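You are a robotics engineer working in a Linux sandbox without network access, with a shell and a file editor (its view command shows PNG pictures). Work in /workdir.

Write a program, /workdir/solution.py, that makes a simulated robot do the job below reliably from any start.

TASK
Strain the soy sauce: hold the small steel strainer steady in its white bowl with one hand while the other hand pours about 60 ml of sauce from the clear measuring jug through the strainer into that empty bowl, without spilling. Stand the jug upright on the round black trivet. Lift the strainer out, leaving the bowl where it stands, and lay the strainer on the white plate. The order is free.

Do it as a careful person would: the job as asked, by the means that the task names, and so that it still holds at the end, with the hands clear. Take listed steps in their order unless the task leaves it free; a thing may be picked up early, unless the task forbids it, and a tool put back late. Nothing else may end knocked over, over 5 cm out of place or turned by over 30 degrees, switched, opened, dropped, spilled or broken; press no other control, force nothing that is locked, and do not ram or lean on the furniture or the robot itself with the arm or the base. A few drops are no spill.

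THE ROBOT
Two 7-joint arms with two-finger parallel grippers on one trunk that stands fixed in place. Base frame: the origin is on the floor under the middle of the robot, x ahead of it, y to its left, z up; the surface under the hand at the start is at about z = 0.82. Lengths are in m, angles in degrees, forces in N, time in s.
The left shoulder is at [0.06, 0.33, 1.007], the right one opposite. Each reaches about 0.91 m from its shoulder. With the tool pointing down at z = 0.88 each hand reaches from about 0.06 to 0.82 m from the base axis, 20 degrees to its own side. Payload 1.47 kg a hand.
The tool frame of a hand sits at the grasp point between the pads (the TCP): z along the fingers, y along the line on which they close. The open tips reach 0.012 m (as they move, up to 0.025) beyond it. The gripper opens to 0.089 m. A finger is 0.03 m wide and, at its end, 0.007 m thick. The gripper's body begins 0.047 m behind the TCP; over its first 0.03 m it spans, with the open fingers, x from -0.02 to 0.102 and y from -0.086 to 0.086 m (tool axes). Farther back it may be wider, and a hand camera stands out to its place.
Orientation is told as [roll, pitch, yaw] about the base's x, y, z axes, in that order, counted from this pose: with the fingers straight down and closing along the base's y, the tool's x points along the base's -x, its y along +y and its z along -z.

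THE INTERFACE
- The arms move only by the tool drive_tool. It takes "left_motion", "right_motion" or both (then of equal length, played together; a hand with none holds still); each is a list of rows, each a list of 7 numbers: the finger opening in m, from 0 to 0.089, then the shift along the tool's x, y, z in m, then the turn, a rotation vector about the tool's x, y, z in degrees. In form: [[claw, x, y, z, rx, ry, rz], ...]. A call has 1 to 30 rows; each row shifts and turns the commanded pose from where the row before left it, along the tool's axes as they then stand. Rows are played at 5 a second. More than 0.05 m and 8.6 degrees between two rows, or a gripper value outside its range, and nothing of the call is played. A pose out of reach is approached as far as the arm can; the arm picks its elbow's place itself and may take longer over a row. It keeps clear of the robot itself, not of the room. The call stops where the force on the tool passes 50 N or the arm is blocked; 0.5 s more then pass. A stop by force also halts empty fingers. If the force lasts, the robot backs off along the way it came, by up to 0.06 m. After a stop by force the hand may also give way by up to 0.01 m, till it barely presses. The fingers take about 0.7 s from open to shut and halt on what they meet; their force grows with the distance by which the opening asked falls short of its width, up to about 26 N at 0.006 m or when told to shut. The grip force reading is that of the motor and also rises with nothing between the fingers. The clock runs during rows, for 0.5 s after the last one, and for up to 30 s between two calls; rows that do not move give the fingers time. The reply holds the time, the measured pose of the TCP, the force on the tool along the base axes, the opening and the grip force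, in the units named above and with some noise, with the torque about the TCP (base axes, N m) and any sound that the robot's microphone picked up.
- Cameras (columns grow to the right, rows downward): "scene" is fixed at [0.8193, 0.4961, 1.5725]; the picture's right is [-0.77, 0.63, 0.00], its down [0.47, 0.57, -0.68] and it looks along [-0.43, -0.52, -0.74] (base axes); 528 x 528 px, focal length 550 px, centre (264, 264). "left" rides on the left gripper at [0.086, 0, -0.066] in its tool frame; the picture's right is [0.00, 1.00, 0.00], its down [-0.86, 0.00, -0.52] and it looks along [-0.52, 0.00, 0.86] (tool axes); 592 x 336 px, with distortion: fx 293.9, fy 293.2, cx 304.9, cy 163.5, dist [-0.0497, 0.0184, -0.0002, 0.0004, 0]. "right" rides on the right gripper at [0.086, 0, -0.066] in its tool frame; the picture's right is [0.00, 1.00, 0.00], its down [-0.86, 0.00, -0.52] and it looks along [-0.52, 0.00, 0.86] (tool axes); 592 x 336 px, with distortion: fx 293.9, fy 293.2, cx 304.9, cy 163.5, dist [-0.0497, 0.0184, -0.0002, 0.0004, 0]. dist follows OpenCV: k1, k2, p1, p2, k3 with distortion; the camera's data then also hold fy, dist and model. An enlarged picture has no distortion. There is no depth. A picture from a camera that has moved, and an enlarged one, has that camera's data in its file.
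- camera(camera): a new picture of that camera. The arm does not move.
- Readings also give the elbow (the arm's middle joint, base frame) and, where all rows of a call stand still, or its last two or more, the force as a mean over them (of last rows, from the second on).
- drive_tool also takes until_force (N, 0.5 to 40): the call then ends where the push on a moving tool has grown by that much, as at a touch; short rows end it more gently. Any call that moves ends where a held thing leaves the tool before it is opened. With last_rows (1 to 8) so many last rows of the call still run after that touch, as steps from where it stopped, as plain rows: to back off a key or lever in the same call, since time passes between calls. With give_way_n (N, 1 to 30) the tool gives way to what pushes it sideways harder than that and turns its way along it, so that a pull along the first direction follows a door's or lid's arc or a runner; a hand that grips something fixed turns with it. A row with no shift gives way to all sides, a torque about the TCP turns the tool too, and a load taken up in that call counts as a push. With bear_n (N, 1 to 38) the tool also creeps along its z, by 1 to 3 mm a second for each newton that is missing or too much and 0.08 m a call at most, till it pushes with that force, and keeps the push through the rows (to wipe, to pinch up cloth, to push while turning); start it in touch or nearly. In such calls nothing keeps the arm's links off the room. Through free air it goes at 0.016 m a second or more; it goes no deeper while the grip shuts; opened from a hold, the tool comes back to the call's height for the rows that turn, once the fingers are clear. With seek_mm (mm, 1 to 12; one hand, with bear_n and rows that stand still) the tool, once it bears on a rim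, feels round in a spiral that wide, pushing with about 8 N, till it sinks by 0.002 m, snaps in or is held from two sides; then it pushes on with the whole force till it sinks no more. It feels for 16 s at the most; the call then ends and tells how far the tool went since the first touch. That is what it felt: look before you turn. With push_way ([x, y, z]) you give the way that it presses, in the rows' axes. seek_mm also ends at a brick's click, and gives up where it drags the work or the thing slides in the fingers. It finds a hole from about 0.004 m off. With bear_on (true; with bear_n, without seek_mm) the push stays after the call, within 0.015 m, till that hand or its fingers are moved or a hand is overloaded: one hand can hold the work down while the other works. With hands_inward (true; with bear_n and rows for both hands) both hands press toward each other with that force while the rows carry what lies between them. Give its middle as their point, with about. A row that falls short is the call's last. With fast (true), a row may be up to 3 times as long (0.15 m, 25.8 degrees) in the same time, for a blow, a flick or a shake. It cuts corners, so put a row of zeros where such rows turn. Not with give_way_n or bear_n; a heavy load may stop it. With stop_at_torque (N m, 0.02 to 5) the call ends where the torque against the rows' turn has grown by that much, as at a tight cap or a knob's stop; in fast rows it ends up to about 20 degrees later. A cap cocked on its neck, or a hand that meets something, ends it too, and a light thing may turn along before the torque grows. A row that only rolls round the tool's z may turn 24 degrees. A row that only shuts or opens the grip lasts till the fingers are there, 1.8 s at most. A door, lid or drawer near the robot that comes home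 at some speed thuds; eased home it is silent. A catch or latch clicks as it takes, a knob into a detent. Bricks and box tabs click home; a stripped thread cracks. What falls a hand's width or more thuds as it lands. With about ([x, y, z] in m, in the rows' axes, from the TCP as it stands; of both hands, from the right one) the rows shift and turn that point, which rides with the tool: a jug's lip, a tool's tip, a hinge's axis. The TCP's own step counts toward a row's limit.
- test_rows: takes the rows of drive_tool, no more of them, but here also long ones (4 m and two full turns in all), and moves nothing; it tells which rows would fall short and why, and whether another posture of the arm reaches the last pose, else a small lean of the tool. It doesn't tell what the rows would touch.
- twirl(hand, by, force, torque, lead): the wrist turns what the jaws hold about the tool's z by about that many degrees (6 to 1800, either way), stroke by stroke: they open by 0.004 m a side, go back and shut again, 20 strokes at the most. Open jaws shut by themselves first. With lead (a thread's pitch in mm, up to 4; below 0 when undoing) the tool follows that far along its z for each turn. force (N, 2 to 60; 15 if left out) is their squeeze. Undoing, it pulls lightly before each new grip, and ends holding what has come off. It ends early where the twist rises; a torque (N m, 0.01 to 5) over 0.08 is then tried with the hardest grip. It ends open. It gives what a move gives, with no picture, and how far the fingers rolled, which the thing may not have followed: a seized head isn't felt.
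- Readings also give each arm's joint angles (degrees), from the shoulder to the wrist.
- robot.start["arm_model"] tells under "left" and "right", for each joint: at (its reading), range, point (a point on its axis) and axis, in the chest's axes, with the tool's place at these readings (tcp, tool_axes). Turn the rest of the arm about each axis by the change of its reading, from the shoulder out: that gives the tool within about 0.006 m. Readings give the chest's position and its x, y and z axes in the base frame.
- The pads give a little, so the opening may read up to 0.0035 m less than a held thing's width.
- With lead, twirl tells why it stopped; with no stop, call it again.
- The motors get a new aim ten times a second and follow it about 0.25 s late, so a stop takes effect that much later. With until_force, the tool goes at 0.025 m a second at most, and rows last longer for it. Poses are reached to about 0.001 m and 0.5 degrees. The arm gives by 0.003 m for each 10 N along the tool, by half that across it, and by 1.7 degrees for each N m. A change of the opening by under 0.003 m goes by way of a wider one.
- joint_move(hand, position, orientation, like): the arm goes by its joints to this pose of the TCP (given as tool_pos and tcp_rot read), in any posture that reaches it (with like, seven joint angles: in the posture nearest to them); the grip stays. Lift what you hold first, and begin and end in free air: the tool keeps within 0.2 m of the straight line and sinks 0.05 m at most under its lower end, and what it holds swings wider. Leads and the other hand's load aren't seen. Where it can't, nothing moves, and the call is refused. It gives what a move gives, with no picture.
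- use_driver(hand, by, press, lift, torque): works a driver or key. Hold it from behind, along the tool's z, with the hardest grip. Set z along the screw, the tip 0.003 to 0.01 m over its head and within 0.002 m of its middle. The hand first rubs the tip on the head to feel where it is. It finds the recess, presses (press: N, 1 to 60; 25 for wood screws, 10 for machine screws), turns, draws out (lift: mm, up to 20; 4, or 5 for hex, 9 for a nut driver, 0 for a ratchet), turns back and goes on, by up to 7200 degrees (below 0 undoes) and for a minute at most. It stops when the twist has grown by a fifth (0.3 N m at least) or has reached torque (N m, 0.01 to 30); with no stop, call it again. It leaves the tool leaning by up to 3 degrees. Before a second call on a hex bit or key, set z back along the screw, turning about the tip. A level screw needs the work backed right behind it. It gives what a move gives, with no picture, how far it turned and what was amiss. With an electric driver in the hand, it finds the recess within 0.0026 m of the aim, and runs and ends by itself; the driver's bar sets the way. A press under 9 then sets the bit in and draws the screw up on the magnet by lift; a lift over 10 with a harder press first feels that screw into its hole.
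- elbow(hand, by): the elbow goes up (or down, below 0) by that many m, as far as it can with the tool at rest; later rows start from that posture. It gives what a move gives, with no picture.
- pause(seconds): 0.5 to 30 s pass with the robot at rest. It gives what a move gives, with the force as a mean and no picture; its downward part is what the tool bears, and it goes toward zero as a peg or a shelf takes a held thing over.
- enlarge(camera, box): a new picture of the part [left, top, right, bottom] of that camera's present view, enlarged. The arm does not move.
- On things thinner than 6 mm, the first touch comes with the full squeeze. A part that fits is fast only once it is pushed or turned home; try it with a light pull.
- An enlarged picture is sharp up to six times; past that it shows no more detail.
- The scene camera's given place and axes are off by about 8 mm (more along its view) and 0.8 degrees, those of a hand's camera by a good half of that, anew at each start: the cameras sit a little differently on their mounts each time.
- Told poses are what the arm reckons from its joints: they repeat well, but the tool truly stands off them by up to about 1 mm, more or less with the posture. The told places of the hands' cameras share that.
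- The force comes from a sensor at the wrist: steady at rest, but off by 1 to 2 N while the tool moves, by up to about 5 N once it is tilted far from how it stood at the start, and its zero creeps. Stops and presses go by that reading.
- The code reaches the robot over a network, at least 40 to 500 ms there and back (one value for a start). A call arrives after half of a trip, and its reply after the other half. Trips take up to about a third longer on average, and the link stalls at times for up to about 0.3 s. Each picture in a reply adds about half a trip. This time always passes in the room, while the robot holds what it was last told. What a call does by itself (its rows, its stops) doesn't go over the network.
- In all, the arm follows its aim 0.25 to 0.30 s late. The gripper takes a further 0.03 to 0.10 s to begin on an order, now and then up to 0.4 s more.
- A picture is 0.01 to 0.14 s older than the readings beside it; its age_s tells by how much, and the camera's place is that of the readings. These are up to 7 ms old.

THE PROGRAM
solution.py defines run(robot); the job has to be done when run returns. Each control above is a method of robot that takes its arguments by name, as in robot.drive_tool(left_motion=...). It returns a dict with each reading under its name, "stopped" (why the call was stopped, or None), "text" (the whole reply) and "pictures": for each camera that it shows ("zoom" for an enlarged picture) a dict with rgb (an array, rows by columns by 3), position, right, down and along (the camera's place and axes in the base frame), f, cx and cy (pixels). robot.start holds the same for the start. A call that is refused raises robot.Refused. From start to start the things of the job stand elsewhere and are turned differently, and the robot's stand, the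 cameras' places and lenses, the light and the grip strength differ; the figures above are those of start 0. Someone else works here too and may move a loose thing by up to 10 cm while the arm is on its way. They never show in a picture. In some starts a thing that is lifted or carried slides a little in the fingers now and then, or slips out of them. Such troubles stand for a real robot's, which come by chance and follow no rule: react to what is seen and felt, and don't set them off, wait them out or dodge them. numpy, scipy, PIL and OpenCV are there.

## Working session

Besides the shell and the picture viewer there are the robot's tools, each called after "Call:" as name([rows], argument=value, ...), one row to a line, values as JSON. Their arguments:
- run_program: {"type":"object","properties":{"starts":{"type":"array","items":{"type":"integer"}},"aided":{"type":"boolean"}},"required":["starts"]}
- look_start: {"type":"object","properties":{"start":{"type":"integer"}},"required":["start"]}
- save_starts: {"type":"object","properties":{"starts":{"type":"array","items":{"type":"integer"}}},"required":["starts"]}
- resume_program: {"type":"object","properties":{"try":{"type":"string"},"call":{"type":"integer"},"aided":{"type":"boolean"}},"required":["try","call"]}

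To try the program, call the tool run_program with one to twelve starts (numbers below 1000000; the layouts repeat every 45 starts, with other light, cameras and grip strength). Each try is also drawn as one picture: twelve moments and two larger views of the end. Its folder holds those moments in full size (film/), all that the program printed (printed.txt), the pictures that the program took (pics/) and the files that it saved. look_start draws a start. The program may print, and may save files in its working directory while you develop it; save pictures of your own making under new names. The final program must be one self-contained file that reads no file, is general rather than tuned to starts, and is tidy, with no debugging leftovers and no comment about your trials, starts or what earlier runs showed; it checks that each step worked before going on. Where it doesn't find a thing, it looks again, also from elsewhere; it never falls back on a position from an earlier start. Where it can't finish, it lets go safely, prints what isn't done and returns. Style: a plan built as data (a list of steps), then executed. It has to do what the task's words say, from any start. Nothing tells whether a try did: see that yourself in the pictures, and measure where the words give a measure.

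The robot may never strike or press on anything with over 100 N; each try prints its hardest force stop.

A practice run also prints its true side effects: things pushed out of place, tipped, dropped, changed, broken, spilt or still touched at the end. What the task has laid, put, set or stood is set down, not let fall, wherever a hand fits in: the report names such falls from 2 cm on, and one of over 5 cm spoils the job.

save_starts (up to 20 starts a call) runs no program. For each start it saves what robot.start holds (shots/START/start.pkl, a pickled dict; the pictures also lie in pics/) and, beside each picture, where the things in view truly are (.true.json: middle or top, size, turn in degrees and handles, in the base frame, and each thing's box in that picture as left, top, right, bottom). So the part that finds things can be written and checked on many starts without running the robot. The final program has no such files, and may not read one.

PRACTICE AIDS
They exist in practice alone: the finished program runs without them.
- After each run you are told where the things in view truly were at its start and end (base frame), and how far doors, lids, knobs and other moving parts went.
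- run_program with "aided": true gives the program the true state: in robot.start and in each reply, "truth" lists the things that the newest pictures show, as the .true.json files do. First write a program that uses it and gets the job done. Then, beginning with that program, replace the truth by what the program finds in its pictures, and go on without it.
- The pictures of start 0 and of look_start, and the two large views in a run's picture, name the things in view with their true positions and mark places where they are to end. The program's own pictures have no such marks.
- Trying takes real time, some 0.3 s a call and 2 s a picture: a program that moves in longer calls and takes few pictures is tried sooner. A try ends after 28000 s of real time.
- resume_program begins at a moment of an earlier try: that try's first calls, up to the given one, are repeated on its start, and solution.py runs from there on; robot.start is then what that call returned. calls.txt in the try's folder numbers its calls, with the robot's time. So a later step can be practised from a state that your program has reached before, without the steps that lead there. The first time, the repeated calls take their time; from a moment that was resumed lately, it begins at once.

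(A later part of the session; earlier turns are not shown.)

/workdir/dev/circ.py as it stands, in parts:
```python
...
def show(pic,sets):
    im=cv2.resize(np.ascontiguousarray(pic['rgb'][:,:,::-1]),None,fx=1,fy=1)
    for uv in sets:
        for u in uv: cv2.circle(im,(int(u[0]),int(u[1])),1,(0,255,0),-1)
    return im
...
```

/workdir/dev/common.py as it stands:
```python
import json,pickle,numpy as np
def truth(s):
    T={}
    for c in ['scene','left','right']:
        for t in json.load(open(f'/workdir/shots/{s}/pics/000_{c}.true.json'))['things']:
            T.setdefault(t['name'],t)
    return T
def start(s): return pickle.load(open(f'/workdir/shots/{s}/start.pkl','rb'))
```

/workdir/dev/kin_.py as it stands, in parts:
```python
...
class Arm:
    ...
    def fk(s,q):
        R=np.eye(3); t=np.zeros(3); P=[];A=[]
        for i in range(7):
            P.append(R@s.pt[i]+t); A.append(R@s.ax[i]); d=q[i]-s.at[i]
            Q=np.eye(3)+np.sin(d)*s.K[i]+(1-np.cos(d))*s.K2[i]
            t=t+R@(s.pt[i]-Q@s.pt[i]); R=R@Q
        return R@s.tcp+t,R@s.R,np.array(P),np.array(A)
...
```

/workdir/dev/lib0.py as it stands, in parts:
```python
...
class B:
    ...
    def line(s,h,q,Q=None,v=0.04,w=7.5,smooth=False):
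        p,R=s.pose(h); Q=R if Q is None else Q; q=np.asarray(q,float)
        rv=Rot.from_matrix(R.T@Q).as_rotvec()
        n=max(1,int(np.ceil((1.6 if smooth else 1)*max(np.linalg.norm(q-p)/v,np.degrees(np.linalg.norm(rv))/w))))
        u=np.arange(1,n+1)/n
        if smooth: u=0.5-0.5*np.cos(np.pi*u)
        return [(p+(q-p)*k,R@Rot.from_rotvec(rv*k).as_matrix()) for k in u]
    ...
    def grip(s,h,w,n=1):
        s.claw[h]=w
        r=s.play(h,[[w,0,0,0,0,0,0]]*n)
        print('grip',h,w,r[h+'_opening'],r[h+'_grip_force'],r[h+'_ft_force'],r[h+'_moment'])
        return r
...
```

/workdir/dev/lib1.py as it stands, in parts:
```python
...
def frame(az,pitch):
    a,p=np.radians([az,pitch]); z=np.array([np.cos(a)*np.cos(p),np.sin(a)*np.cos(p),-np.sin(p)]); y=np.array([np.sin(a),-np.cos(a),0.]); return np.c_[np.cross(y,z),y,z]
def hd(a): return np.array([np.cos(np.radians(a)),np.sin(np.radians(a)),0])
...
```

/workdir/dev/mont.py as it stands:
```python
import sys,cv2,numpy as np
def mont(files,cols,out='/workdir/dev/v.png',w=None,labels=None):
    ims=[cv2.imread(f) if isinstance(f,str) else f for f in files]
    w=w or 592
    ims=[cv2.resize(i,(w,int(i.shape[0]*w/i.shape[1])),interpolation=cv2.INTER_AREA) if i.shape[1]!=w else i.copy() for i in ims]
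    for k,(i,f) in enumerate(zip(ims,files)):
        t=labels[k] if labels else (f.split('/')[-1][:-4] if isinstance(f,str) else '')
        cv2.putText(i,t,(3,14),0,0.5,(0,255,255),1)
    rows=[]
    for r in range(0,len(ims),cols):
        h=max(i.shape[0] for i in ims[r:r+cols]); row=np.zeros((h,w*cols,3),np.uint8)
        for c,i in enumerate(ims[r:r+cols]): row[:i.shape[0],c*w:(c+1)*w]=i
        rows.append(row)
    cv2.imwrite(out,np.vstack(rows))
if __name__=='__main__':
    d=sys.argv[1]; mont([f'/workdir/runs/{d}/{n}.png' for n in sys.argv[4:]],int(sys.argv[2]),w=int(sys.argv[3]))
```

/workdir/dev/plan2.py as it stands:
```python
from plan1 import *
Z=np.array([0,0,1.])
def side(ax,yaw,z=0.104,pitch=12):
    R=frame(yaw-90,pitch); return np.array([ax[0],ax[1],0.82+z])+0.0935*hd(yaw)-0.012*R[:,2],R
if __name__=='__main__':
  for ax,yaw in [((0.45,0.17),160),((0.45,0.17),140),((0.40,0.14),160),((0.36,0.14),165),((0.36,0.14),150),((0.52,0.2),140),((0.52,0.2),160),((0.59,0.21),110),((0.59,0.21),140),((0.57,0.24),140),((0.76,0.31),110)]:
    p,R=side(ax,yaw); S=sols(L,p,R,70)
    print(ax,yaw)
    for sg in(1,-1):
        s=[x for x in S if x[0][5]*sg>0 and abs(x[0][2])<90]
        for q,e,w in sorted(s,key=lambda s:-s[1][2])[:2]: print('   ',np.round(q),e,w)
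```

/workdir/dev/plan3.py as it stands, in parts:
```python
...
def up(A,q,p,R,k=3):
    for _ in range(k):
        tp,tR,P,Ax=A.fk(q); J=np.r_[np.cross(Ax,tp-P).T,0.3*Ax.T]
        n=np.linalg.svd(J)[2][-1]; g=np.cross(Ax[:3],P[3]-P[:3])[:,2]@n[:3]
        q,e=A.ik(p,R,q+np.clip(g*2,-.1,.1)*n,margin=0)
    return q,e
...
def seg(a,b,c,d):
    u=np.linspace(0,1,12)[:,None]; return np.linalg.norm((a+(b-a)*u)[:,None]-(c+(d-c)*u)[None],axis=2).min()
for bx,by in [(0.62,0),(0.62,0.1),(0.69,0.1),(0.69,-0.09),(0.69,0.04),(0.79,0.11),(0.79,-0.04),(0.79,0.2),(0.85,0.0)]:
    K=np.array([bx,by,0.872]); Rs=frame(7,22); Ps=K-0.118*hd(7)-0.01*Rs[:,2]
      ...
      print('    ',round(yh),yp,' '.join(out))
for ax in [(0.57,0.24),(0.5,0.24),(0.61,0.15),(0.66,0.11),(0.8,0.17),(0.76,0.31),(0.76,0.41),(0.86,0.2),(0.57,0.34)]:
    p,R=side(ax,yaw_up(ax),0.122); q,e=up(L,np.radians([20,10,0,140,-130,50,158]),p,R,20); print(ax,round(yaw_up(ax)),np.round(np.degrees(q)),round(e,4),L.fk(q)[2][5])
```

View /workdir/dev/v.png

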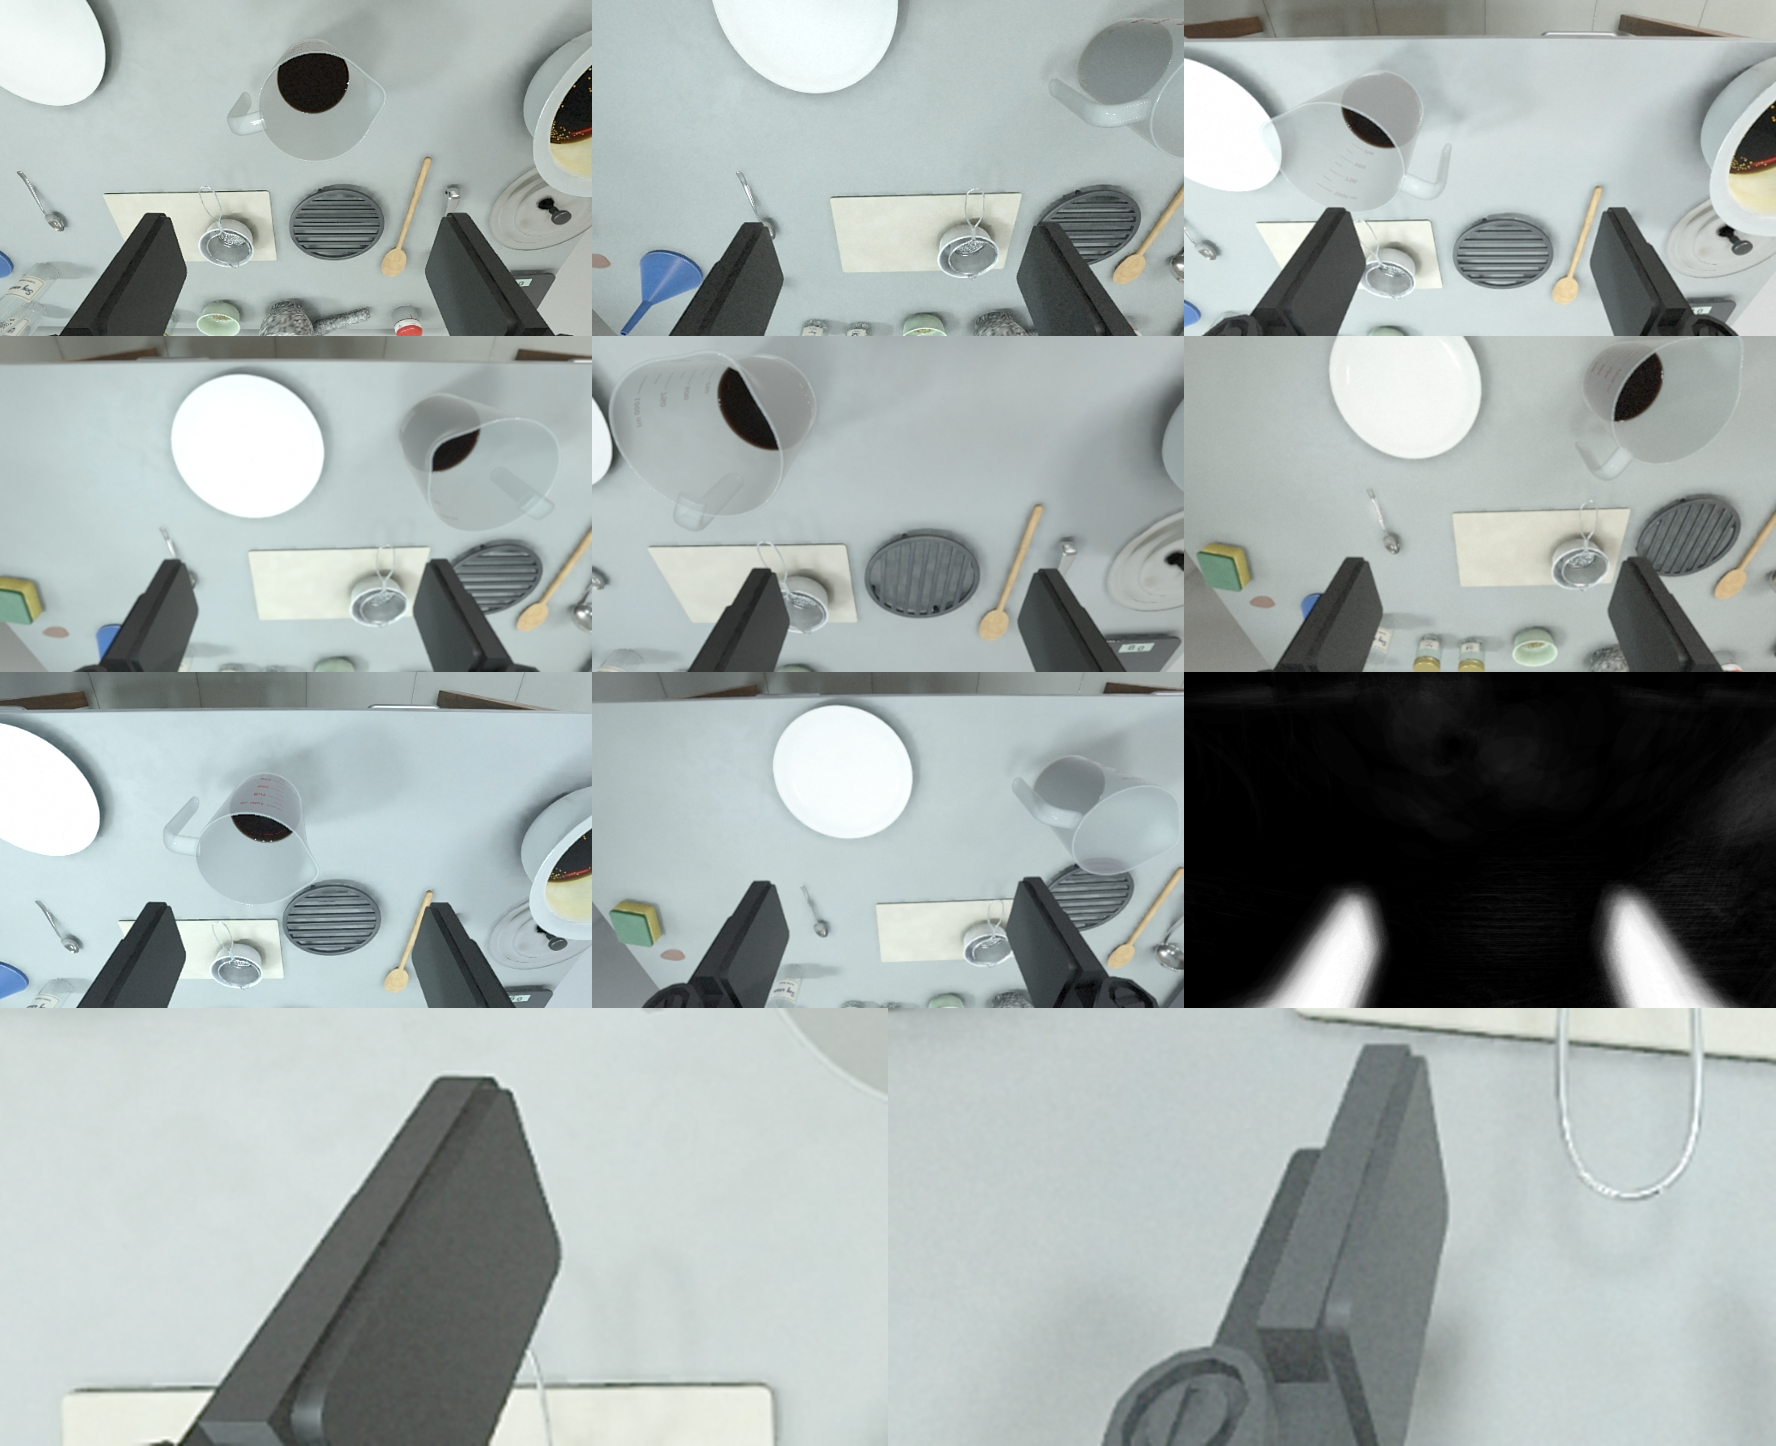

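```bash
mkdir -p /workdir/src; cd /workdir/src; cat > a_head.py <<'EOF'
"""Strain soy sauce from a measuring jug into a bowl with a two-armed robot."""
import cv2
import numpy as np
from scipy.ndimage import gaussian_filter1d, map_coordinates
from scipy.spatial.transform import Rotation

UP = np.array([0.0, 0.0, 1.0])
TABLE = 0.82
TOOL_DOWN = np.diag([-1.0, 1.0, -1.0])


# ---------------------------------------------------------------- geometry

def heading(azimuth):
    a = np.radians(azimuth)
    return np.stack([np.cos(a), np.sin(a), 0 * a], -1)


def bearing(vector):
    return np.degrees(np.arctan2(vector[1], vector[0]))


def wrap(angle):
    return (angle + 180) % 360 - 180


def at_height(point, z):
    return np.array([point[0], point[1], z])


def apart(a, b):
    """Distance between two places, seen from above."""
    return np.hypot(a[0] - b[0], a[1] - b[1])


def turn(x=0.0, y=0.0, z=0.0):
    return Rotation.from_euler("xyz", [x, y, z], degrees=True).as_matrix()


def pose(position, axes=np.eye(3)):
    matrix = np.eye(4)
    matrix[:3, :3], matrix[:3, 3] = axes, position
    return matrix


def shifted(matrix, shift):
    return pose(shift) @ matrix


def placed(matrix, points):
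    return points @ matrix[:3, :3].T + matrix[:3, 3]


def aim(azimuth, pitch):
    """Tool axes with the fingers along the azimuth, pitched down, and the camera on top."""
    return turn(z=azimuth) @ turn(y=pitch - 90) @ np.diag([1.0, -1.0, -1.0])


def gap(a, b):
    """Distance and angle between two poses."""
    angle = Rotation.from_matrix(a[:3, :3].T @ b[:3, :3]).magnitude()
    return np.linalg.norm(a[:3, 3] - b[:3, 3]), np.degrees(angle)


def blend(a, b, u):
    spin = Rotation.from_matrix(a[:3, :3].T @ b[:3, :3]).as_rotvec()
    return pose(a[:3, 3] + u * (b[:3, 3] - a[:3, 3]), a[:3, :3] @ Rotation.from_rotvec(u * spin).as_matrix())


def arc(radius, z, start=0, end=360, n=60):
    return radius * heading(start + (np.arange(n) + 0.5) * (end - start) / n) + z * UP


def stroke(a, b, n):
    return np.linspace(a, b, n)
EOF
cat > b_vision.py <<'EOF'


# ------------------------------------------------------------------ vision

# What an outline looks like: its left side is lighter, darker or just different, or it is a thin bright line.
LIGHT, DARK, EDGE, LINE = range(4)


class View:
    """A picture with its camera; `mount` corrects the camera's told pose."""

    def __init__(self, picture, mount=np.eye(4)):
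        self.told = pose(picture["position"], np.column_stack([picture[k] for k in ("right", "down", "along")]))
        self.camera = self.told @ mount
        self.focal = np.array([picture["f"], picture.get("fy", picture["f"])])
        self.centre = np.array([picture["cx"], picture["cy"]])
        self.dist = picture.get("dist") if picture.get("dist") is not None else [0] * 5
        self.rgb = np.asarray(picture["rgb"], np.float32)
        self.size = np.array(self.rgb.shape[1::-1])
        self.grey = np.log(cv2.GaussianBlur(self.rgb.mean(2), (0, 0), 0.8) + 25)
        self.hidden = np.zeros(self.grey.shape, np.uint8)

    def project(self, points):
        local = (points - self.camera[:3, 3]) @ self.camera[:3, :3]
        flat = np.clip(local[..., :2] / np.maximum(local[..., 2:], 1e-3), -1.5, 1.5)
        r2 = (flat ** 2).sum(-1, keepdims=True)
        return self.centre + self.focal * flat * (1 + self.dist[0] * r2 + self.dist[1] * r2 ** 2)

    def sees(self, pixels):
        inside = ((pixels > 2) & (pixels < self.size - 2)).all(-1)
        return inside & (self.sample(self.hidden, pixels, order=0) == 0)

    @staticmethod
    def sample(image, pixels, order=1):
        return map_coordinates(image, [pixels[..., 1] - 0.5, pixels[..., 0] - 0.5], order=order, mode="nearest")

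    def hide(self, points):
        """Leave out the part of the picture that a convex body covers."""
        cv2.fillConvexPoly(self.hidden, cv2.convexHull(self.project(points).astype(np.int32)), 1)


def trace(view, outlines):
    """Pixels of the outlines, the normals to their left in the picture, and their kinds."""
    pixels = [view.project(points) for points, _ in outlines]
    along = np.vstack([np.gradient(p, axis=0) for p in pixels])
    along /= np.linalg.norm(along, axis=1, keepdims=True) + 1e-9
    kinds = np.concatenate([np.full(len(points), kind) for points, kind in outlines])
    return np.vstack(pixels), along[:, ::-1] * [1, -1], kinds


def evidence(view, pixels, normals, kinds, offsets, width):
    """Contrast of the right kind at each outline point, for each offset along its normal."""
    def across(shift):
        spots = pixels[:, None] + (offsets + shift)[None, :, None] * normals[:, None]
        side = 1.5 * normals[:, None, ::-1] * [1, -1]
        return sum(view.sample(view.grey, spots + k * side) for k in (-1, 0, 1)) / 3

    step = across(1.5) - across(-1.5)
    ridge = across(0) - np.maximum(across(width), across(-width))
    contrast = np.choose(kinds[:, None], [step, -step, np.abs(step), ridge])
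    return np.maximum(contrast, 0) * view.sees(pixels[:, None] + offsets[None, :, None] * normals[:, None])


def fit(view, model, guess, reach, faint=0.03, width=3.0, stiffness=0.0, rounds=7):
    """Adjust the numbers of `model`, within `reach` of the guess, till its outlines lie on the picture's.

    Returns the numbers and the share of the visible outline that the picture confirms.
    """
    rng = np.random.default_rng(0)
    guess, reach = np.array(guess, float), np.array(reach, float)
    best = guess.copy()
    for scale in 0.55 ** np.arange(rounds):
        pixels, normals, kinds = trace(view, model(best))
        moves = np.array([((trace(view, model(best + 0.01 * d))[0] - pixels) * normals).sum(1) * 100
                          for d in np.diag(scale * reach)])
        span = np.clip(np.abs(moves).sum(0).max(), 3, 80)
        offsets = np.arange(-span, span, 0.5)
        table = np.log1p(evidence(view, pixels, normals, kinds, offsets, width) / faint)
        table = gaussian_filter1d(table, 0.5 + span / 15, axis=1)
        table -= table.mean(1, keepdims=True)
        middle = np.zeros(len(best))
        for spread, count in ((1, 1500), (0.3, 400), (0.1, 400)):
            tries = np.vstack([middle, middle + spread * rng.uniform(-1, 1, (count, len(best)))])
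            index = np.clip(np.rint((tries @ moves + span) * 2).astype(int), 0, len(offsets) - 1)
            strain = (((best - guess) / reach + tries * scale) ** 2).sum(1)
            middle = tries[np.argmax(table[np.arange(len(pixels)), index].mean(1) - stiffness * strain)]
        best += middle * scale * reach
    return best, support(view, model(best), faint, width)


def support(view, outlines, faint=0.03, width=3.0):
    """Share of the visible outline that shows in the picture; a mostly hidden outline counts for less."""
    pixels, normals, kinds = trace(view, outlines)
    shown = evidence(view, pixels, normals, kinds, np.array([-1.0, 0.0, 1.0]), width).max(1) > faint
    return shown.sum() / max(view.sees(pixels).sum(), 0.4 * len(pixels))
EOF
cd /workdir/dev; cat > V.py <<'EOF'
import sys,glob,pickle,json,time
src=''.join(open(f).read() for f in sorted(glob.glob('/workdir/src/[a-y]_*.py')))
open('/tmp/_all.py','w').write(src)
exec(compile(src,'/tmp/_all.py','exec'))
from common import truth,start
from mont import mont
np.set_printoptions(precision=4,suppress=True,linewidth=170)
def tool_of(s,h): return pose(s[h+'_tool_pos'],turn(*s[h+'_tcp_rot'])@TOOL_DOWN)
def draw(view,outl,k=2,gamma=0.75,crop=False,im=None,col=(0,255,0)):
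    if im is None:
        im=(255*(view.rgb[:,:,::-1]/255)**gamma).astype(np.uint8); im=cv2.resize(im,None,fx=k,fy=k,interpolation=cv2.INTER_CUBIC)
    if outl:
        px=trace(view,outl)[0]
        for u,s in zip(px,view.sees(px)): cv2.circle(im,(int(u[0]*k),int(u[1]*k)),1,col if s else (0,0,255),-1)
        if crop:
            c=(px.min(0)+px.max(0))/2*k; r=(px.max(0)-px.min(0)).max()*k*0.6; im=cv2.getRectSubPix(im,(int(2*r),int(2*r)),(float(c[0]),float(c[1])))
    return im
EOF
cat > t_f.py <<'EOF'
from V import *
from lib0 import frame if False else None
EOF
cat > t_f.py <<'EOF'
from V import *
def fingers(m,w):
    xt,yo,zt,xl,zp,yp=m; out=[]
    for s in(-1,1):
        P=lambda x,y,z:np.array([x,s*(w/2+y),z])
        L=[stroke(P(xt,yo,zt-0.014),P(xt,yo,zt-0.002),10),stroke(P(xt,yo-0.001,zt),P(xt,0.003,zt),8),stroke(P(0.011,yp,zp),P(-0.011,yp,zp),12),stroke(P(xl,yp,zp-0.004),P(xl,yp,zp-0.02),12)]
        out+=[(l[::s],DARK) for l in L]
    return out
if __name__=='__main__':
  print(aim(20,12))
  m=np.array([0.016,0.007,0.012,-0.015,0.011,0.0]); D=[]
  for s in range(0,40):
    S=start(s)
    for h in('left','right'): D.append((View(S['pictures'][h]),tool_of(S,h),S[h+'_opening']))
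  for it in range(3):
    X=[];M=[];ims=[];t=time.time()
    for v,T,w in D:
        mod=lambda x,m=m:[(placed(T,p)-v.told[:3,:3]@x,k) for p,k in fingers(m,w)]
        x,sc=fit(v,mod,[0,0,0],[0.012]*3,faint=0.15); X.append([*x,sc])
        mm,_=fit(v,lambda m:mod(x,m),m,[0.001,0.001,1e-6,0.001,0.001,1e-6],faint=0.15,rounds=3); M.append(mm)
        if len(ims)<6: ims.append(draw(v,mod(x))[380:,200:1000])
    X=np.array(X); print(X.mean(0),X.std(0),X[:,3].min(),time.time()-t); m=np.median(M,0); print(m,np.std(M,0))
  mont(ims,2,w=800)
EOF
python3 t_f.py
```

```text
[[ 0.1954  0.342   0.9192]
 [ 0.0711 -0.9397  0.3345]
 [ 0.9781  0.     -0.2079]]
[-0.0004 -0.0005  0.0007  0.9933] [0.0025 0.003  0.0046 0.0251] 0.881578947368421 5.250166177749634
[ 0.0153  0.0076  0.012  -0.0137  0.0118 -0.    ] [0.0002 0.0002 0.     0.0002 0.0003 0.    ]
[-0.0005 -0.0005  0.0007  0.9959] [0.0025 0.003  0.0047 0.014 ] 0.8902439024390244 4.879087448120117
[ 0.0153  0.0076  0.012  -0.0137  0.0118 -0.    ] [0.0001 0.0002 0.     0.0003 0.0001 0.    ]
[-0.0005 -0.0005  0.0007  0.9956] [0.0025 0.003  0.0047 0.0141] 0.8902439024390244 4.5749006271362305
[ 0.0153  0.0076  0.012  -0.0137  0.0118 -0.    ] [0.0001 0.0001 0.     0.0003 0.0002 0.    ]
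```

View /workdir/dev/v.png

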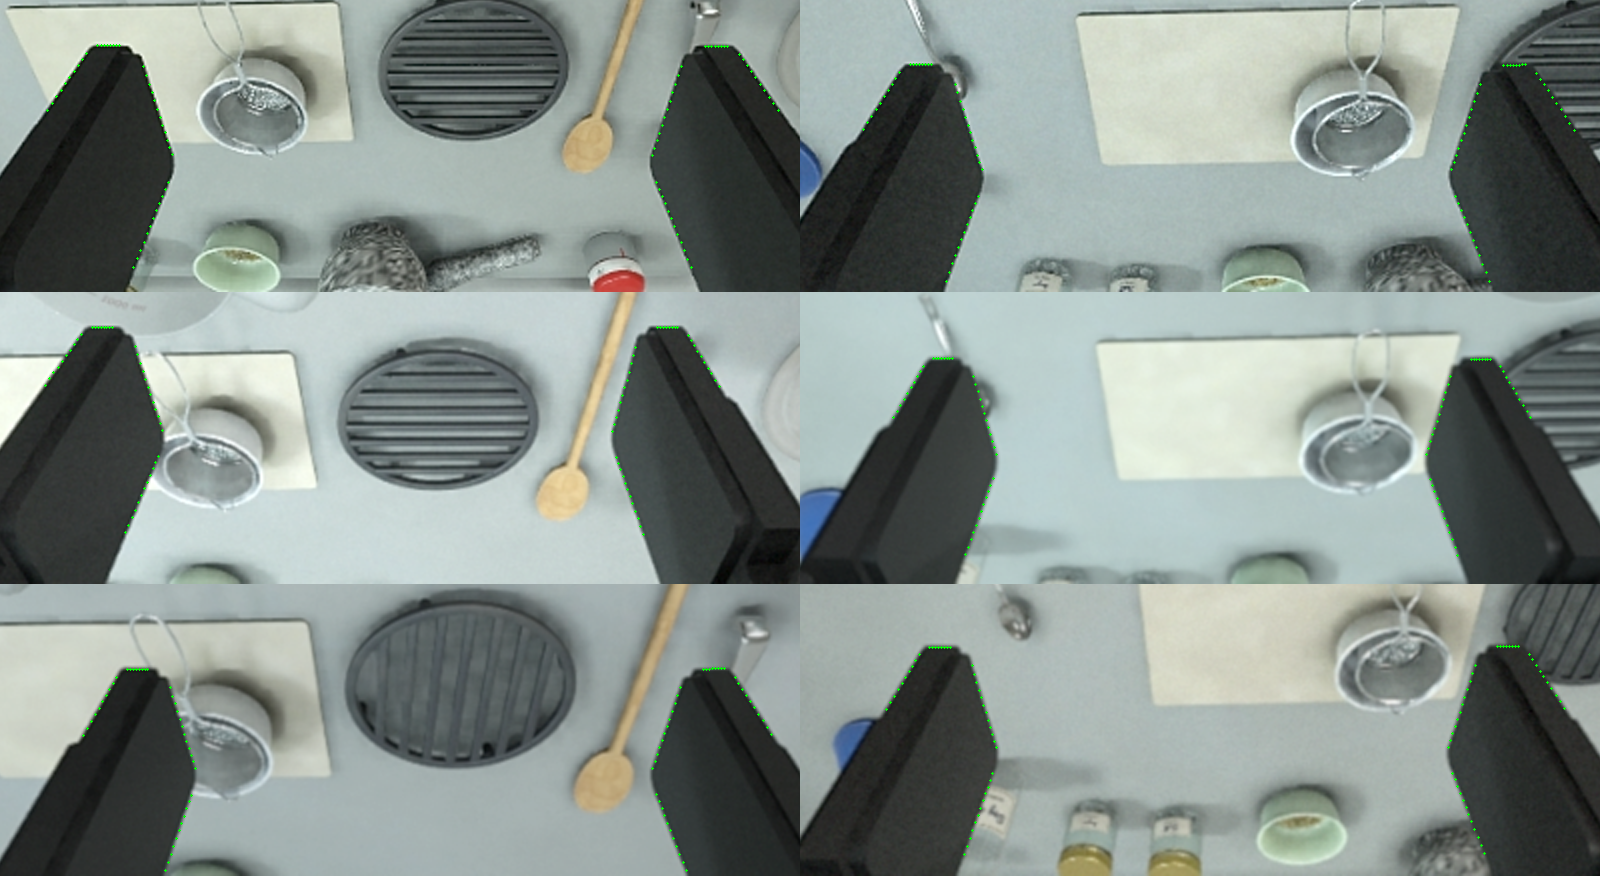

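```bash
cd /workdir/dev; sed -i 's/^for bx,by in \[/if __name__!="__main__": raise_=0\nfor bx,by in [] if __name__!="__main__" else [/; s/^for ax in \[/for ax in [] if __name__!="__main__" else [/' plan3.py; cat > plan4.py <<'EOF'
from plan3 import *
for pl in [(0.38,0.036),(0.38,0.0),(0.38,0.12),(0.3,0.04),(0.43,-0.04),(0.36,-0.15),(0.32,-0.18),(0.24,-0.2),(0.33,-0.42),(0.33,-0.52),(0.25,-0.4),(0.48,-0.36),(0.5,-0.25),(0.58,-0.3)]:
    print(pl)
    for az in range(20,-125,-15):
        Rs=frame(az,22); Ps=np.array([*pl,0.873])+(0.035-0.118)*hd(az)-0.01*Rs[:,2]
        q,e=up(Rr,np.radians([60,15,0,130,-70,70,150]),Ps,Rs,10); t,_,P,_=Rr.fk(q)
        W=np.array([*pl,0])-0.32*hd(az); d=W[:2]-[0.06,-0.33]; rel=(np.degrees(np.arctan2(d[1],d[0]))-az)
        pole=min(seg(a,b,np.array([0,0,0.75]),np.array([0,0,1.6])) for a,b in[(P[6],P[5]),(P[5],P[3])])
        if e<1e-3 and np.hypot(*d)>0.2 and pole>0.06: print('   ',az,np.round(np.degrees(q)),P[5],'dist %.2f rel %d pole %.2f'%(np.hypot(*d),rel,pole))
EOF
python3 plan4.py
```

```text
(0.38, 0.036)
    20 [  69.   -7.    8.  160. -110.   55.  153.] [ 0.114 -0.097  1.032] dist 0.26 rel 65 pole 0.15
    5 [ 73.   4.  11. 148. -88.  67. 150.] [ 0.088 -0.028  1.03 ] dist 0.34 rel 84 pole 0.10
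    -10 [ 77.  16.  10. 132. -74.  77. 147.] [0.08  0.047 1.028] dist 0.42 rel 99 pole 0.08
    -25 [ 80.  27.   7. 114. -62.  87. 145.] [0.092 0.122 1.027] dist 0.50 rel 111 pole 0.09
    -40 [ 81.  39.   3.  95. -53.  98. 143.] [0.122 0.193 1.026] dist 0.58 rel 122 pole 0.10
    -55 [ 79.  52.   0.  71. -45. 110. 141.] [0.169 0.253 1.024] dist 0.64 rel 132 pole 0.12
    -70 [ 85.  84. -54.  23.   0. 128. 120.] [0.212 0.301 1.004] dist 0.70 rel 142 pole 0.14
(0.38, 0.0)
    20 [  69.  -14.    6.  167. -112.   54.  154.] [ 0.114 -0.132  1.033] dist 0.22 rel 64 pole 0.17
    5 [ 73.  -2.  11. 155. -89.  65. 151.] [ 0.088 -0.063  1.031] dist 0.30 rel 84 pole 0.11
    -10 [ 76.  10.  11. 139. -74.  76. 149.] [0.081 0.013 1.03 ] dist 0.39 rel 99 pole 0.08
    -25 [ 78.  22.   8. 123. -63.  86. 148.] [0.093 0.089 1.029] dist 0.47 rel 111 pole 0.09
    -40 [ 79.  33.   4. 104. -53.  95. 146.] [0.125 0.159 1.028] dist 0.54 rel 122 pole 0.11
    -55 [ 78.  45.   1.  84. -45. 106. 144.] [0.173 0.219 1.026] dist 0.61 rel 132 pole 0.13
    -70 [ 75.  59.  -2.  58. -38. 119. 142.] [0.234 0.265 1.025] dist 0.66 rel 141 pole 0.15
(0.38, 0.12)
    20 [  71.    6.    9.  145. -106.   57.  150.] [ 0.114 -0.018  1.03 ] dist 0.34 rel 66 pole 0.12
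    5 [ 77.  16.  10. 131. -87.  69. 145.] [0.087 0.05  1.027] dist 0.42 rel 84 pole 0.09
    -10 [ 82.  27.   7. 114. -72.  80. 142.] [0.078 0.125 1.024] dist 0.51 rel 99 pole 0.08
    -25 [ 84.  40.   4.  93. -61.  92. 138.] [0.087 0.201 1.022] dist 0.59 rel 112 pole 0.08
    -40 [ 84.  55.   1.  66. -53. 106. 134.] [0.114 0.272 1.018] dist 0.66 rel 123 pole 0.10
(0.3, 0.04)
    20 [ 80.  -8.  17. 161. -91.  62. 152.] [ 0.034 -0.095  1.031] dist 0.27 rel 83 pole 0.09
    -55 [ 86.  51.   2.  72. -40. 114. 146.] [0.095 0.259 1.028] dist 0.63 rel 139 pole 0.08
    -70 [ 83.  69.  -3.  40. -34. 130. 143.] [0.154 0.305 1.025] dist 0.68 rel 148 pole 0.11
(0.43, -0.04)
    5 [  66.   -6.    5.  160. -101.   59.  152.] [ 0.138 -0.101  1.031] dist 0.27 rel 73 pole 0.17
    -10 [ 69.   5.   7. 146. -82.  70. 149.] [ 0.131 -0.027  1.03 ] dist 0.35 rel 90 pole 0.14
    -25 [ 72.  17.   6. 130. -69.  80. 147.] [0.143 0.048 1.029] dist 0.43 rel 104 pole 0.13
    -40 [ 73.  28.   3. 112. -58.  89. 145.] [0.174 0.118 1.027] dist 0.51 rel 115 pole 0.14
    -55 [ 72.  40.   1.  92. -49. 100. 144.] [0.222 0.178 1.026] dist 0.58 rel 126 pole 0.16
    -70 [ 69.  53.  -2.  69. -41. 112. 141.] [0.283 0.225 1.024] dist 0.65 rel 136 pole 0.18
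(0.36, -0.15)
    -10 [ 78. -15.  11. 169. -70.  72. 152.] [ 0.062 -0.134  1.031] dist 0.24 rel 103 pole 0.15
    -25 [ 74.  -1.  12. 153. -61.  80. 154.] [ 0.078 -0.055  1.033] dist 0.32 rel 113 pole 0.10
    -40 [ 73.  11.   9. 138. -53.  87. 155.] [0.113 0.015 1.033] dist 0.39 rel 121 pole 0.11
    -55 [ 71.  20.   5. 123. -46.  94. 154.] [0.164 0.073 1.033] dist 0.46 rel 130 pole 0.14
    -70 [ 69.  30.   1. 109. -38. 101. 154.] [0.228 0.116 1.033] dist 0.52 rel 138 pole 0.18
    -85 [ 64.  38.  -1.  94. -31. 109. 155.] [0.302 0.141 1.033] dist 0.57 rel 146 pole 0.20
    -100 [ 58.  47.  -3.  78. -24. 118. 156.] [0.381 0.146 1.034] dist 0.61 rel 154 pole 0.23
    -115 [ 51.  55.  -4.  63. -17. 126. 160.] [0.461 0.128 1.035] dist 0.64 rel 162 pole 0.26
(0.32, -0.18)
    -10 [ 90. -22.  13. 174. -58.  77. 152.] [ 0.022 -0.164  1.031] dist 0.21 rel 115 pole 0.16
    -25 [ 78.  -6.  16. 159. -53.  82. 156.] [ 0.039 -0.084  1.033] dist 0.29 rel 121 pole 0.10
    -40 [ 75.   6.  13. 145. -48.  88. 158.] [ 0.075 -0.013  1.034] dist 0.36 rel 127 pole 0.08
    -55 [ 73.  15.   7. 131. -42.  94. 158.] [0.128 0.045 1.035] dist 0.42 rel 134 pole 0.12
    -70 [ 70.  23.   3. 118. -36. 100. 158.] [0.193 0.087 1.035] dist 0.48 rel 141 pole 0.16
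    -85 [ 65.  31.  -0. 106. -29. 106. 159.] [0.267 0.111 1.035] dist 0.52 rel 148 pole 0.20
    -100 [ 59.  38.  -2.  94. -22. 112. 161.] [0.346 0.114 1.036] dist 0.56 rel 155 pole 0.23
    -115 [ 52.  44.  -4.  83. -16. 119. 164.] [0.425 0.095 1.037] dist 0.59 rel 163 pole 0.26
(0.24, -0.2)
    -10 [105. -18.  23. 170. -36.  85. 157.] [-0.056 -0.178  1.034] dist 0.23 rel 136 pole 0.16
    -25 [ 88.  -6.  25. 158. -37.  88. 160.] [-0.038 -0.099  1.035] dist 0.29 rel 137 pole 0.10
    -70 [ 75.  18.   7. 126. -28. 101. 165.] [0.121 0.069 1.037] dist 0.44 rel 150 pole 0.11
    -85 [ 70.  24.   3. 117. -22. 105. 166.] [0.196 0.091 1.038] dist 0.47 rel 156 pole 0.16
    -100 [ 63.  28.  -0. 109. -17. 109. 168.] [0.275 0.092 1.038] dist 0.50 rel 162 pole 0.21
    -115 [ 56.  32.  -3. 103. -11. 112. 170.] [0.352 0.071 1.039] dist 0.53 rel 168 pole 0.24
(0.33, -0.42)
    -70 [ 55. -10.  -4. 163. -53.  84. 157.] [ 0.202 -0.153  1.034] dist 0.26 rel 122 pole 0.25
    -85 [ 52.   2.  -9. 149. -47.  87. 158.] [ 0.275 -0.129  1.034] dist 0.33 rel 128 pole 0.28
    -100 [ 46.  12. -11. 137. -40.  90. 157.] [ 0.351 -0.124  1.034] dist 0.40 rel 134 pole 0.30
    -115 [ 39.  20. -12. 124. -33.  95. 156.] [ 0.426 -0.139  1.033] dist 0.45 rel 141 pole 0.31
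(0.33, -0.52)
    20 [  29.  -54. -122.  134. -159.  -48.   48.] [ 0.03  -0.69   0.922] dist 0.30 rel -115 pole 0.51
    -85 [ 42.  -8. -16. 161. -63.  81. 156.] [ 0.273 -0.229  1.033] dist 0.27 rel 113 pole 0.33
    -100 [ 40.   5. -20. 147. -53.  83. 154.] [ 0.349 -0.223  1.033] dist 0.35 rel 121 pole 0.32
    -115 [ 33.  15. -19. 133. -43.  87. 152.] [ 0.423 -0.237  1.031] dist 0.42 rel 128 pole 0.33
(0.25, -0.4)
    -70 [ 67. -14.   4. 166. -35.  90. 162.] [ 0.128 -0.132  1.036] dist 0.24 rel 140 pole 0.18
    -85 [ 59.  -4.  -1. 156. -35.  91. 163.] [ 0.203 -0.109  1.037] dist 0.30 rel 141 pole 0.23
    -100 [ 53.   4.  -7. 146. -31.  93. 163.] [ 0.279 -0.107  1.037] dist 0.35 rel 144 pole 0.27
    -115 [ 46.  12. -11. 136. -27.  96. 163.] [ 0.354 -0.124  1.036] dist 0.39 rel 149 pole 0.30
(0.48, -0.36)
    -40 [ 48. -11. -10. 165. -91.  67. 152.] [ 0.23  -0.197  1.031] dist 0.25 rel 85 pole 0.30
    -55 [ 51.   2. -10. 150. -74.  73. 151.] [ 0.28  -0.139  1.031] dist 0.33 rel 99 pole 0.29
    -70 [ 49.  14.  -9. 134. -61.  80. 149.] [ 0.342 -0.095  1.03 ] dist 0.41 rel 111 pole 0.28
    -85 [ 44.  25.  -9. 118. -50.  88. 147.] [ 0.413 -0.068  1.028] dist 0.49 rel 121 pole 0.29
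    -100 [ 39.  35.  -8. 100. -41.  98. 146.] [ 0.489 -0.059  1.027] dist 0.55 rel 130 pole 0.31
    -115 [ 32.  47.  -8.  81. -34. 109. 145.] [ 0.566 -0.072  1.027] dist 0.61 rel 140 pole 0.34
(0.5, -0.25)
    -25 [ 54.  -8.  -6. 162. -95.  64. 152.] [ 0.216 -0.158  1.031] dist 0.26 rel 80 pole 0.27
    -40 [ 56.   5.  -4. 147. -77.  71. 150.] [ 0.248 -0.089  1.03 ] dist 0.35 rel 95 pole 0.25
    -55 [ 56.  16.  -4. 131. -64.  79. 148.] [ 0.296 -0.03   1.029] dist 0.43 rel 108 pole 0.25
    -70 [ 53.  27.  -4. 114. -53.  88. 146.] [0.358 0.015 1.027] dist 0.50 rel 119 pole 0.25
    -85 [ 49.  38.  -5.  95. -44.  99. 144.] [0.43  0.043 1.026] dist 0.57 rel 129 pole 0.27
    -100 [ 44.  51.  -6.  73. -37. 111. 143.] [0.507 0.052 1.025] dist 0.63 rel 138 pole 0.29
    -115 [ 40.  69. -12.  41. -28. 127. 139.] [0.581 0.043 1.022] dist 0.68 rel 147 pole 0.33
(0.58, -0.3)
    20 [  68.  -70. -100.  151. -175.   15.   93.] [ 0.306 -0.48   0.973] dist 0.23 rel -39 pole 0.53
    5 [  70.  -41.  -83.  162. -175.   40.  133.] [ 0.284 -0.382  1.017] dist 0.20 rel -4 pole 0.47
    -10 [  36.  -10.  -22.  162. -146.   46.  160.] [ 0.286 -0.274  1.036] dist 0.22 rel 32 pole 0.35
    -25 [  44.   -2.  -16.  155. -114.   54.  153.] [ 0.297 -0.206  1.032] dist 0.28 rel 60 pole 0.32
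    -40 [ 47.   8. -12. 143. -91.  62. 148.] [ 0.327 -0.14   1.029] dist 0.36 rel 80 pole 0.30
    -55 [ 47.  19.  -9. 127. -73.  71. 144.] [ 0.372 -0.081  1.026] dist 0.45 rel 95 pole 0.28
    -70 [ 44.  30.  -7. 109. -60.  82. 140.] [ 0.432 -0.035  1.024] dist 0.53 rel 108 pole 0.29
    -85 [ 41.  43.  -7.  88. -50.  95. 137.] [ 0.503 -0.005  1.021] dist 0.60 rel 120 pole 0.30
    -100 [ 37.  60.  -8.  59. -42. 110. 133.] [0.578 0.007 1.017] dist 0.67 rel 130 pole 0.33
```

```bash
cd /workdir/src; cat > c_models.py <<'EOF'


def finger_outlines(opening):
    """Silhouette of the two fingers in the tool frame, the gripper being wide open."""
    edges = [((0.0153, 0.0076, -0.002), (0.0153, 0.0076, 0.010)), ((0.0153, 0.0066, 0.012), (0.0153, 0.003, 0.012)),
             ((0.011, 0, 0.0118), (-0.011, 0, 0.0118)), ((-0.0137, 0, 0.008), (-0.0137, 0, -0.008))]
    return [(((stroke(a, b, 10) + [0, opening / 2, 0]) * [1, side, 1])[::side], DARK)
            for a, b in edges for side in (1, -1)]


def calibrate(picture, tool, opening):
    """How a hand's camera truly sits on its mount, from where it shows the fingers; None if they don't show."""
    view = View(picture)
    axes = view.told[:3, :3]
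    shift, shown = fit(view, lambda x: [(placed(tool, p) - axes @ x, kind) for p, kind in finger_outlines(opening)],
                       [0, 0, 0], [0.01, 0.01, 0.015], faint=0.15)
    return pose(shift) if shown > 0.75 else None
EOF
cd /workdir/dev; cat >> V.py <<'EOF'
def cal(S,h): return calibrate(S['pictures'][h],tool_of(S,h),S[h+'_opening'])
def jug_truth(T):
    J=T['measuring jug']; return np.array([*J['centre'][:2],J['foot_top_z'][0]])-0.0135*heading(J['yaw']),J['yaw']
def LL(f): return pickle.load(open('/workdir/runs/'+f+'.pkl','rb'))
def rectify(v,M,ur,vr,res=0.00025,grid=0.01,ax=(0,1)):
    us=np.arange(ur[0],ur[1],res); vs=np.arange(vr[1],vr[0],-res); U,W=np.meshgrid(us,vs); P=np.zeros(U.shape+(3,)); P[...,ax[0]]=U; P[...,ax[1]]=W
    m=(v.project(placed(M,P))-0.5).astype(np.float32); im=cv2.remap(np.ascontiguousarray(v.rgb[:,:,::-1]),m[...,0],m[...,1],cv2.INTER_CUBIC)
    lo,hi=np.percentile(im[im>45],[3,99]); im=np.clip((im-lo)*255/(hi-lo),0,255).astype(np.uint8); ov=im.copy()
    for a in np.arange(np.ceil(ur[0]/grid),ur[1]/grid):
        x=int(round((a*grid-ur[0])/res)); cv2.line(ov,(x,0),(x,im.shape[0]),(0,255,255),1); cv2.putText(im,'%d'%round(a*grid*1000),(x+2,10),0,0.35,(0,0,255))
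    for a in np.arange(np.ceil(vr[0]/grid),vr[1]/grid):
        y=int(round((vr[1]-a*grid)/res)); cv2.line(ov,(0,y),(im.shape[1],y),(0,255,255),1); cv2.putText(im,'%d'%round(a*grid*1000),(2,y-2),0,0.35,(0,0,255))
    return cv2.addWeighted(im,0.8,ov,0.2,0)
EOF
cat > t1.py <<'EOF'
from V import *
S=start(0); mL,mR=cal(S,'left'),cal(S,'right'); T=truth(0); ax,yaw=jug_truth(T); print(ax,yaw,mL[:3,3],mR[:3,3])
v=View(LL('004_start0/jug_top_z')['pic'],mL)
a=rectify(v,pose(ax+0.144*UP,turn(z=yaw)),(-0.09,0.12),(-0.075,0.075))
ax2=np.array([0.437,0.175,0.82])-0.0135*heading(161)
v=View(LL('007_start0/preB')['pic'],mL)
b=rectify(v,pose(ax2,turn(z=161)),(-0.09,0.12),(0.01,0.16),ax=(0,2))
St=T['steel strainer']; sy=St['yaw']+180; K=at_height(St['centre'],0.872)+0.0487*heading(sy); print(K,sy)
c=rectify(View(LL('007_start0/preS')['pic'],mR),pose(K,turn(z=sy)),(-0.155,0.055),(-0.06,0.06))
d=rectify(View(LL('004_start0/str_top_z')['pic'],mR),pose(K,turn(z=sy)),(-0.155,0.055),(-0.06,0.06))
mont([a,b,c,d],2,w=840)
EOF
python3 t1.py
```

```text
[0.3787 0.1931 0.82  ] -76.0 [0.0001 0.0042 0.0095] [-0.002   0.0004  0.0072]
[0.6853 0.0429 0.872 ] 7.0
```

View /workdir/dev/v.png

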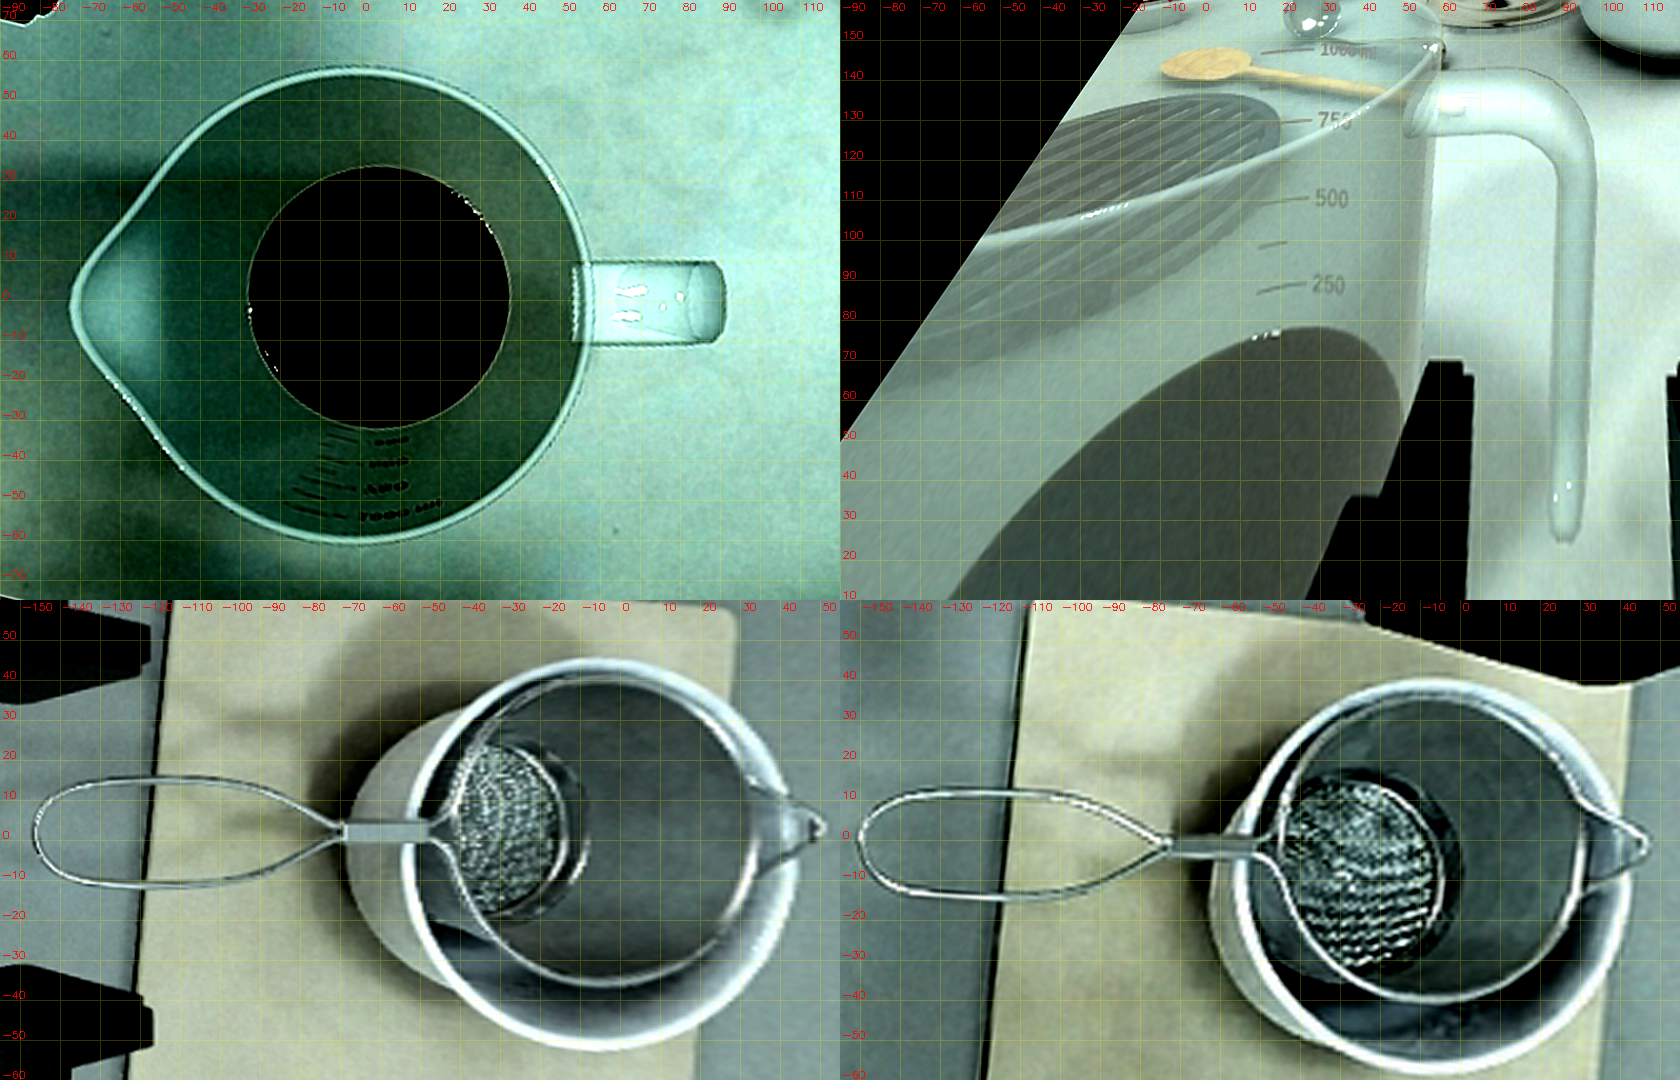

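```bash
cd /workdir/dev; python3 -c "
from mont import *
R='/workdir/runs/'
mont([R+'007_start0/p60.png',R+'007_start0/p69.png',R+'009_start0/grip.png',R+'009_start0/u1.png',R+'009_start0/overplate.png',R+'009_start0/bowlend.png'],2,w=880)
"; cat e5.py
```

```text
def run(robot):
    b=C(robot); b.claw['right']=0.0
    b.grip('right',0.05)
    T=b.tell('steel strainer'); S=T['steel strainer']; sy=S['yaw']+180; K=np.array([*S['centre'][:2],0.872])+0.0487*hd(sy)
    def st(K,a,al=22): R=frame(a,al); return K-0.118*hd(a)-0.010*R[:,2],R
    b.move('right',*st(K+[0,0,0.04],sy)); b.move('right',*st(K,sy),v=0.01); b.grip('right',0); b.shot('right','grip')
    p,R=b.pose('right')
    for i in range(1,4):
        b.move('right',p+[0,0,0.02*i],v=0.005,tag='up'); b.tell('steel strainer'); b.shot('right','u%d'%i)
    zoom_at(b,'scene','us',p+[0.09,0,0.02],0.1)
    for i in range(3): robot.pause(seconds=1.5); b.shot('right','d%d'%i)
    zoom_at(b,'scene','us2',p+[0.09,0,0.02],0.1)
    Pl=np.array([0.315, -0.181, 0.83]); a3=-60
    K3=Pl+0.035*hd(a3); K3[2]=0.873
    K1=K+[0,0,0.06]
    b.curve('right',lambda u:st(K1+(K3+[0,0,0.04]-K1)*u,sy+(a3-sy)*u),25,'toplate'); b.tell('steel strainer'); b.shot('right','overplate')
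    for i in range(12):
        b.move('right',st(K3+[0,0,0.01-0.002*i],a3)[0],v=0.005,tag='lay'); b.tell('steel strainer')
        if i in (3,7,11): b.shot('right','lay%d'%i)
    b.grip('right',0.05); p,R=b.pose('right'); b.move('right',p-0.04*R[:,2]+[0,0,0.1]); b.tell('steel strainer'); zoom_at(b,'scene','bowlend',K,0.08); zoom_at(b,'scene','plateend',K3,0.14)
```

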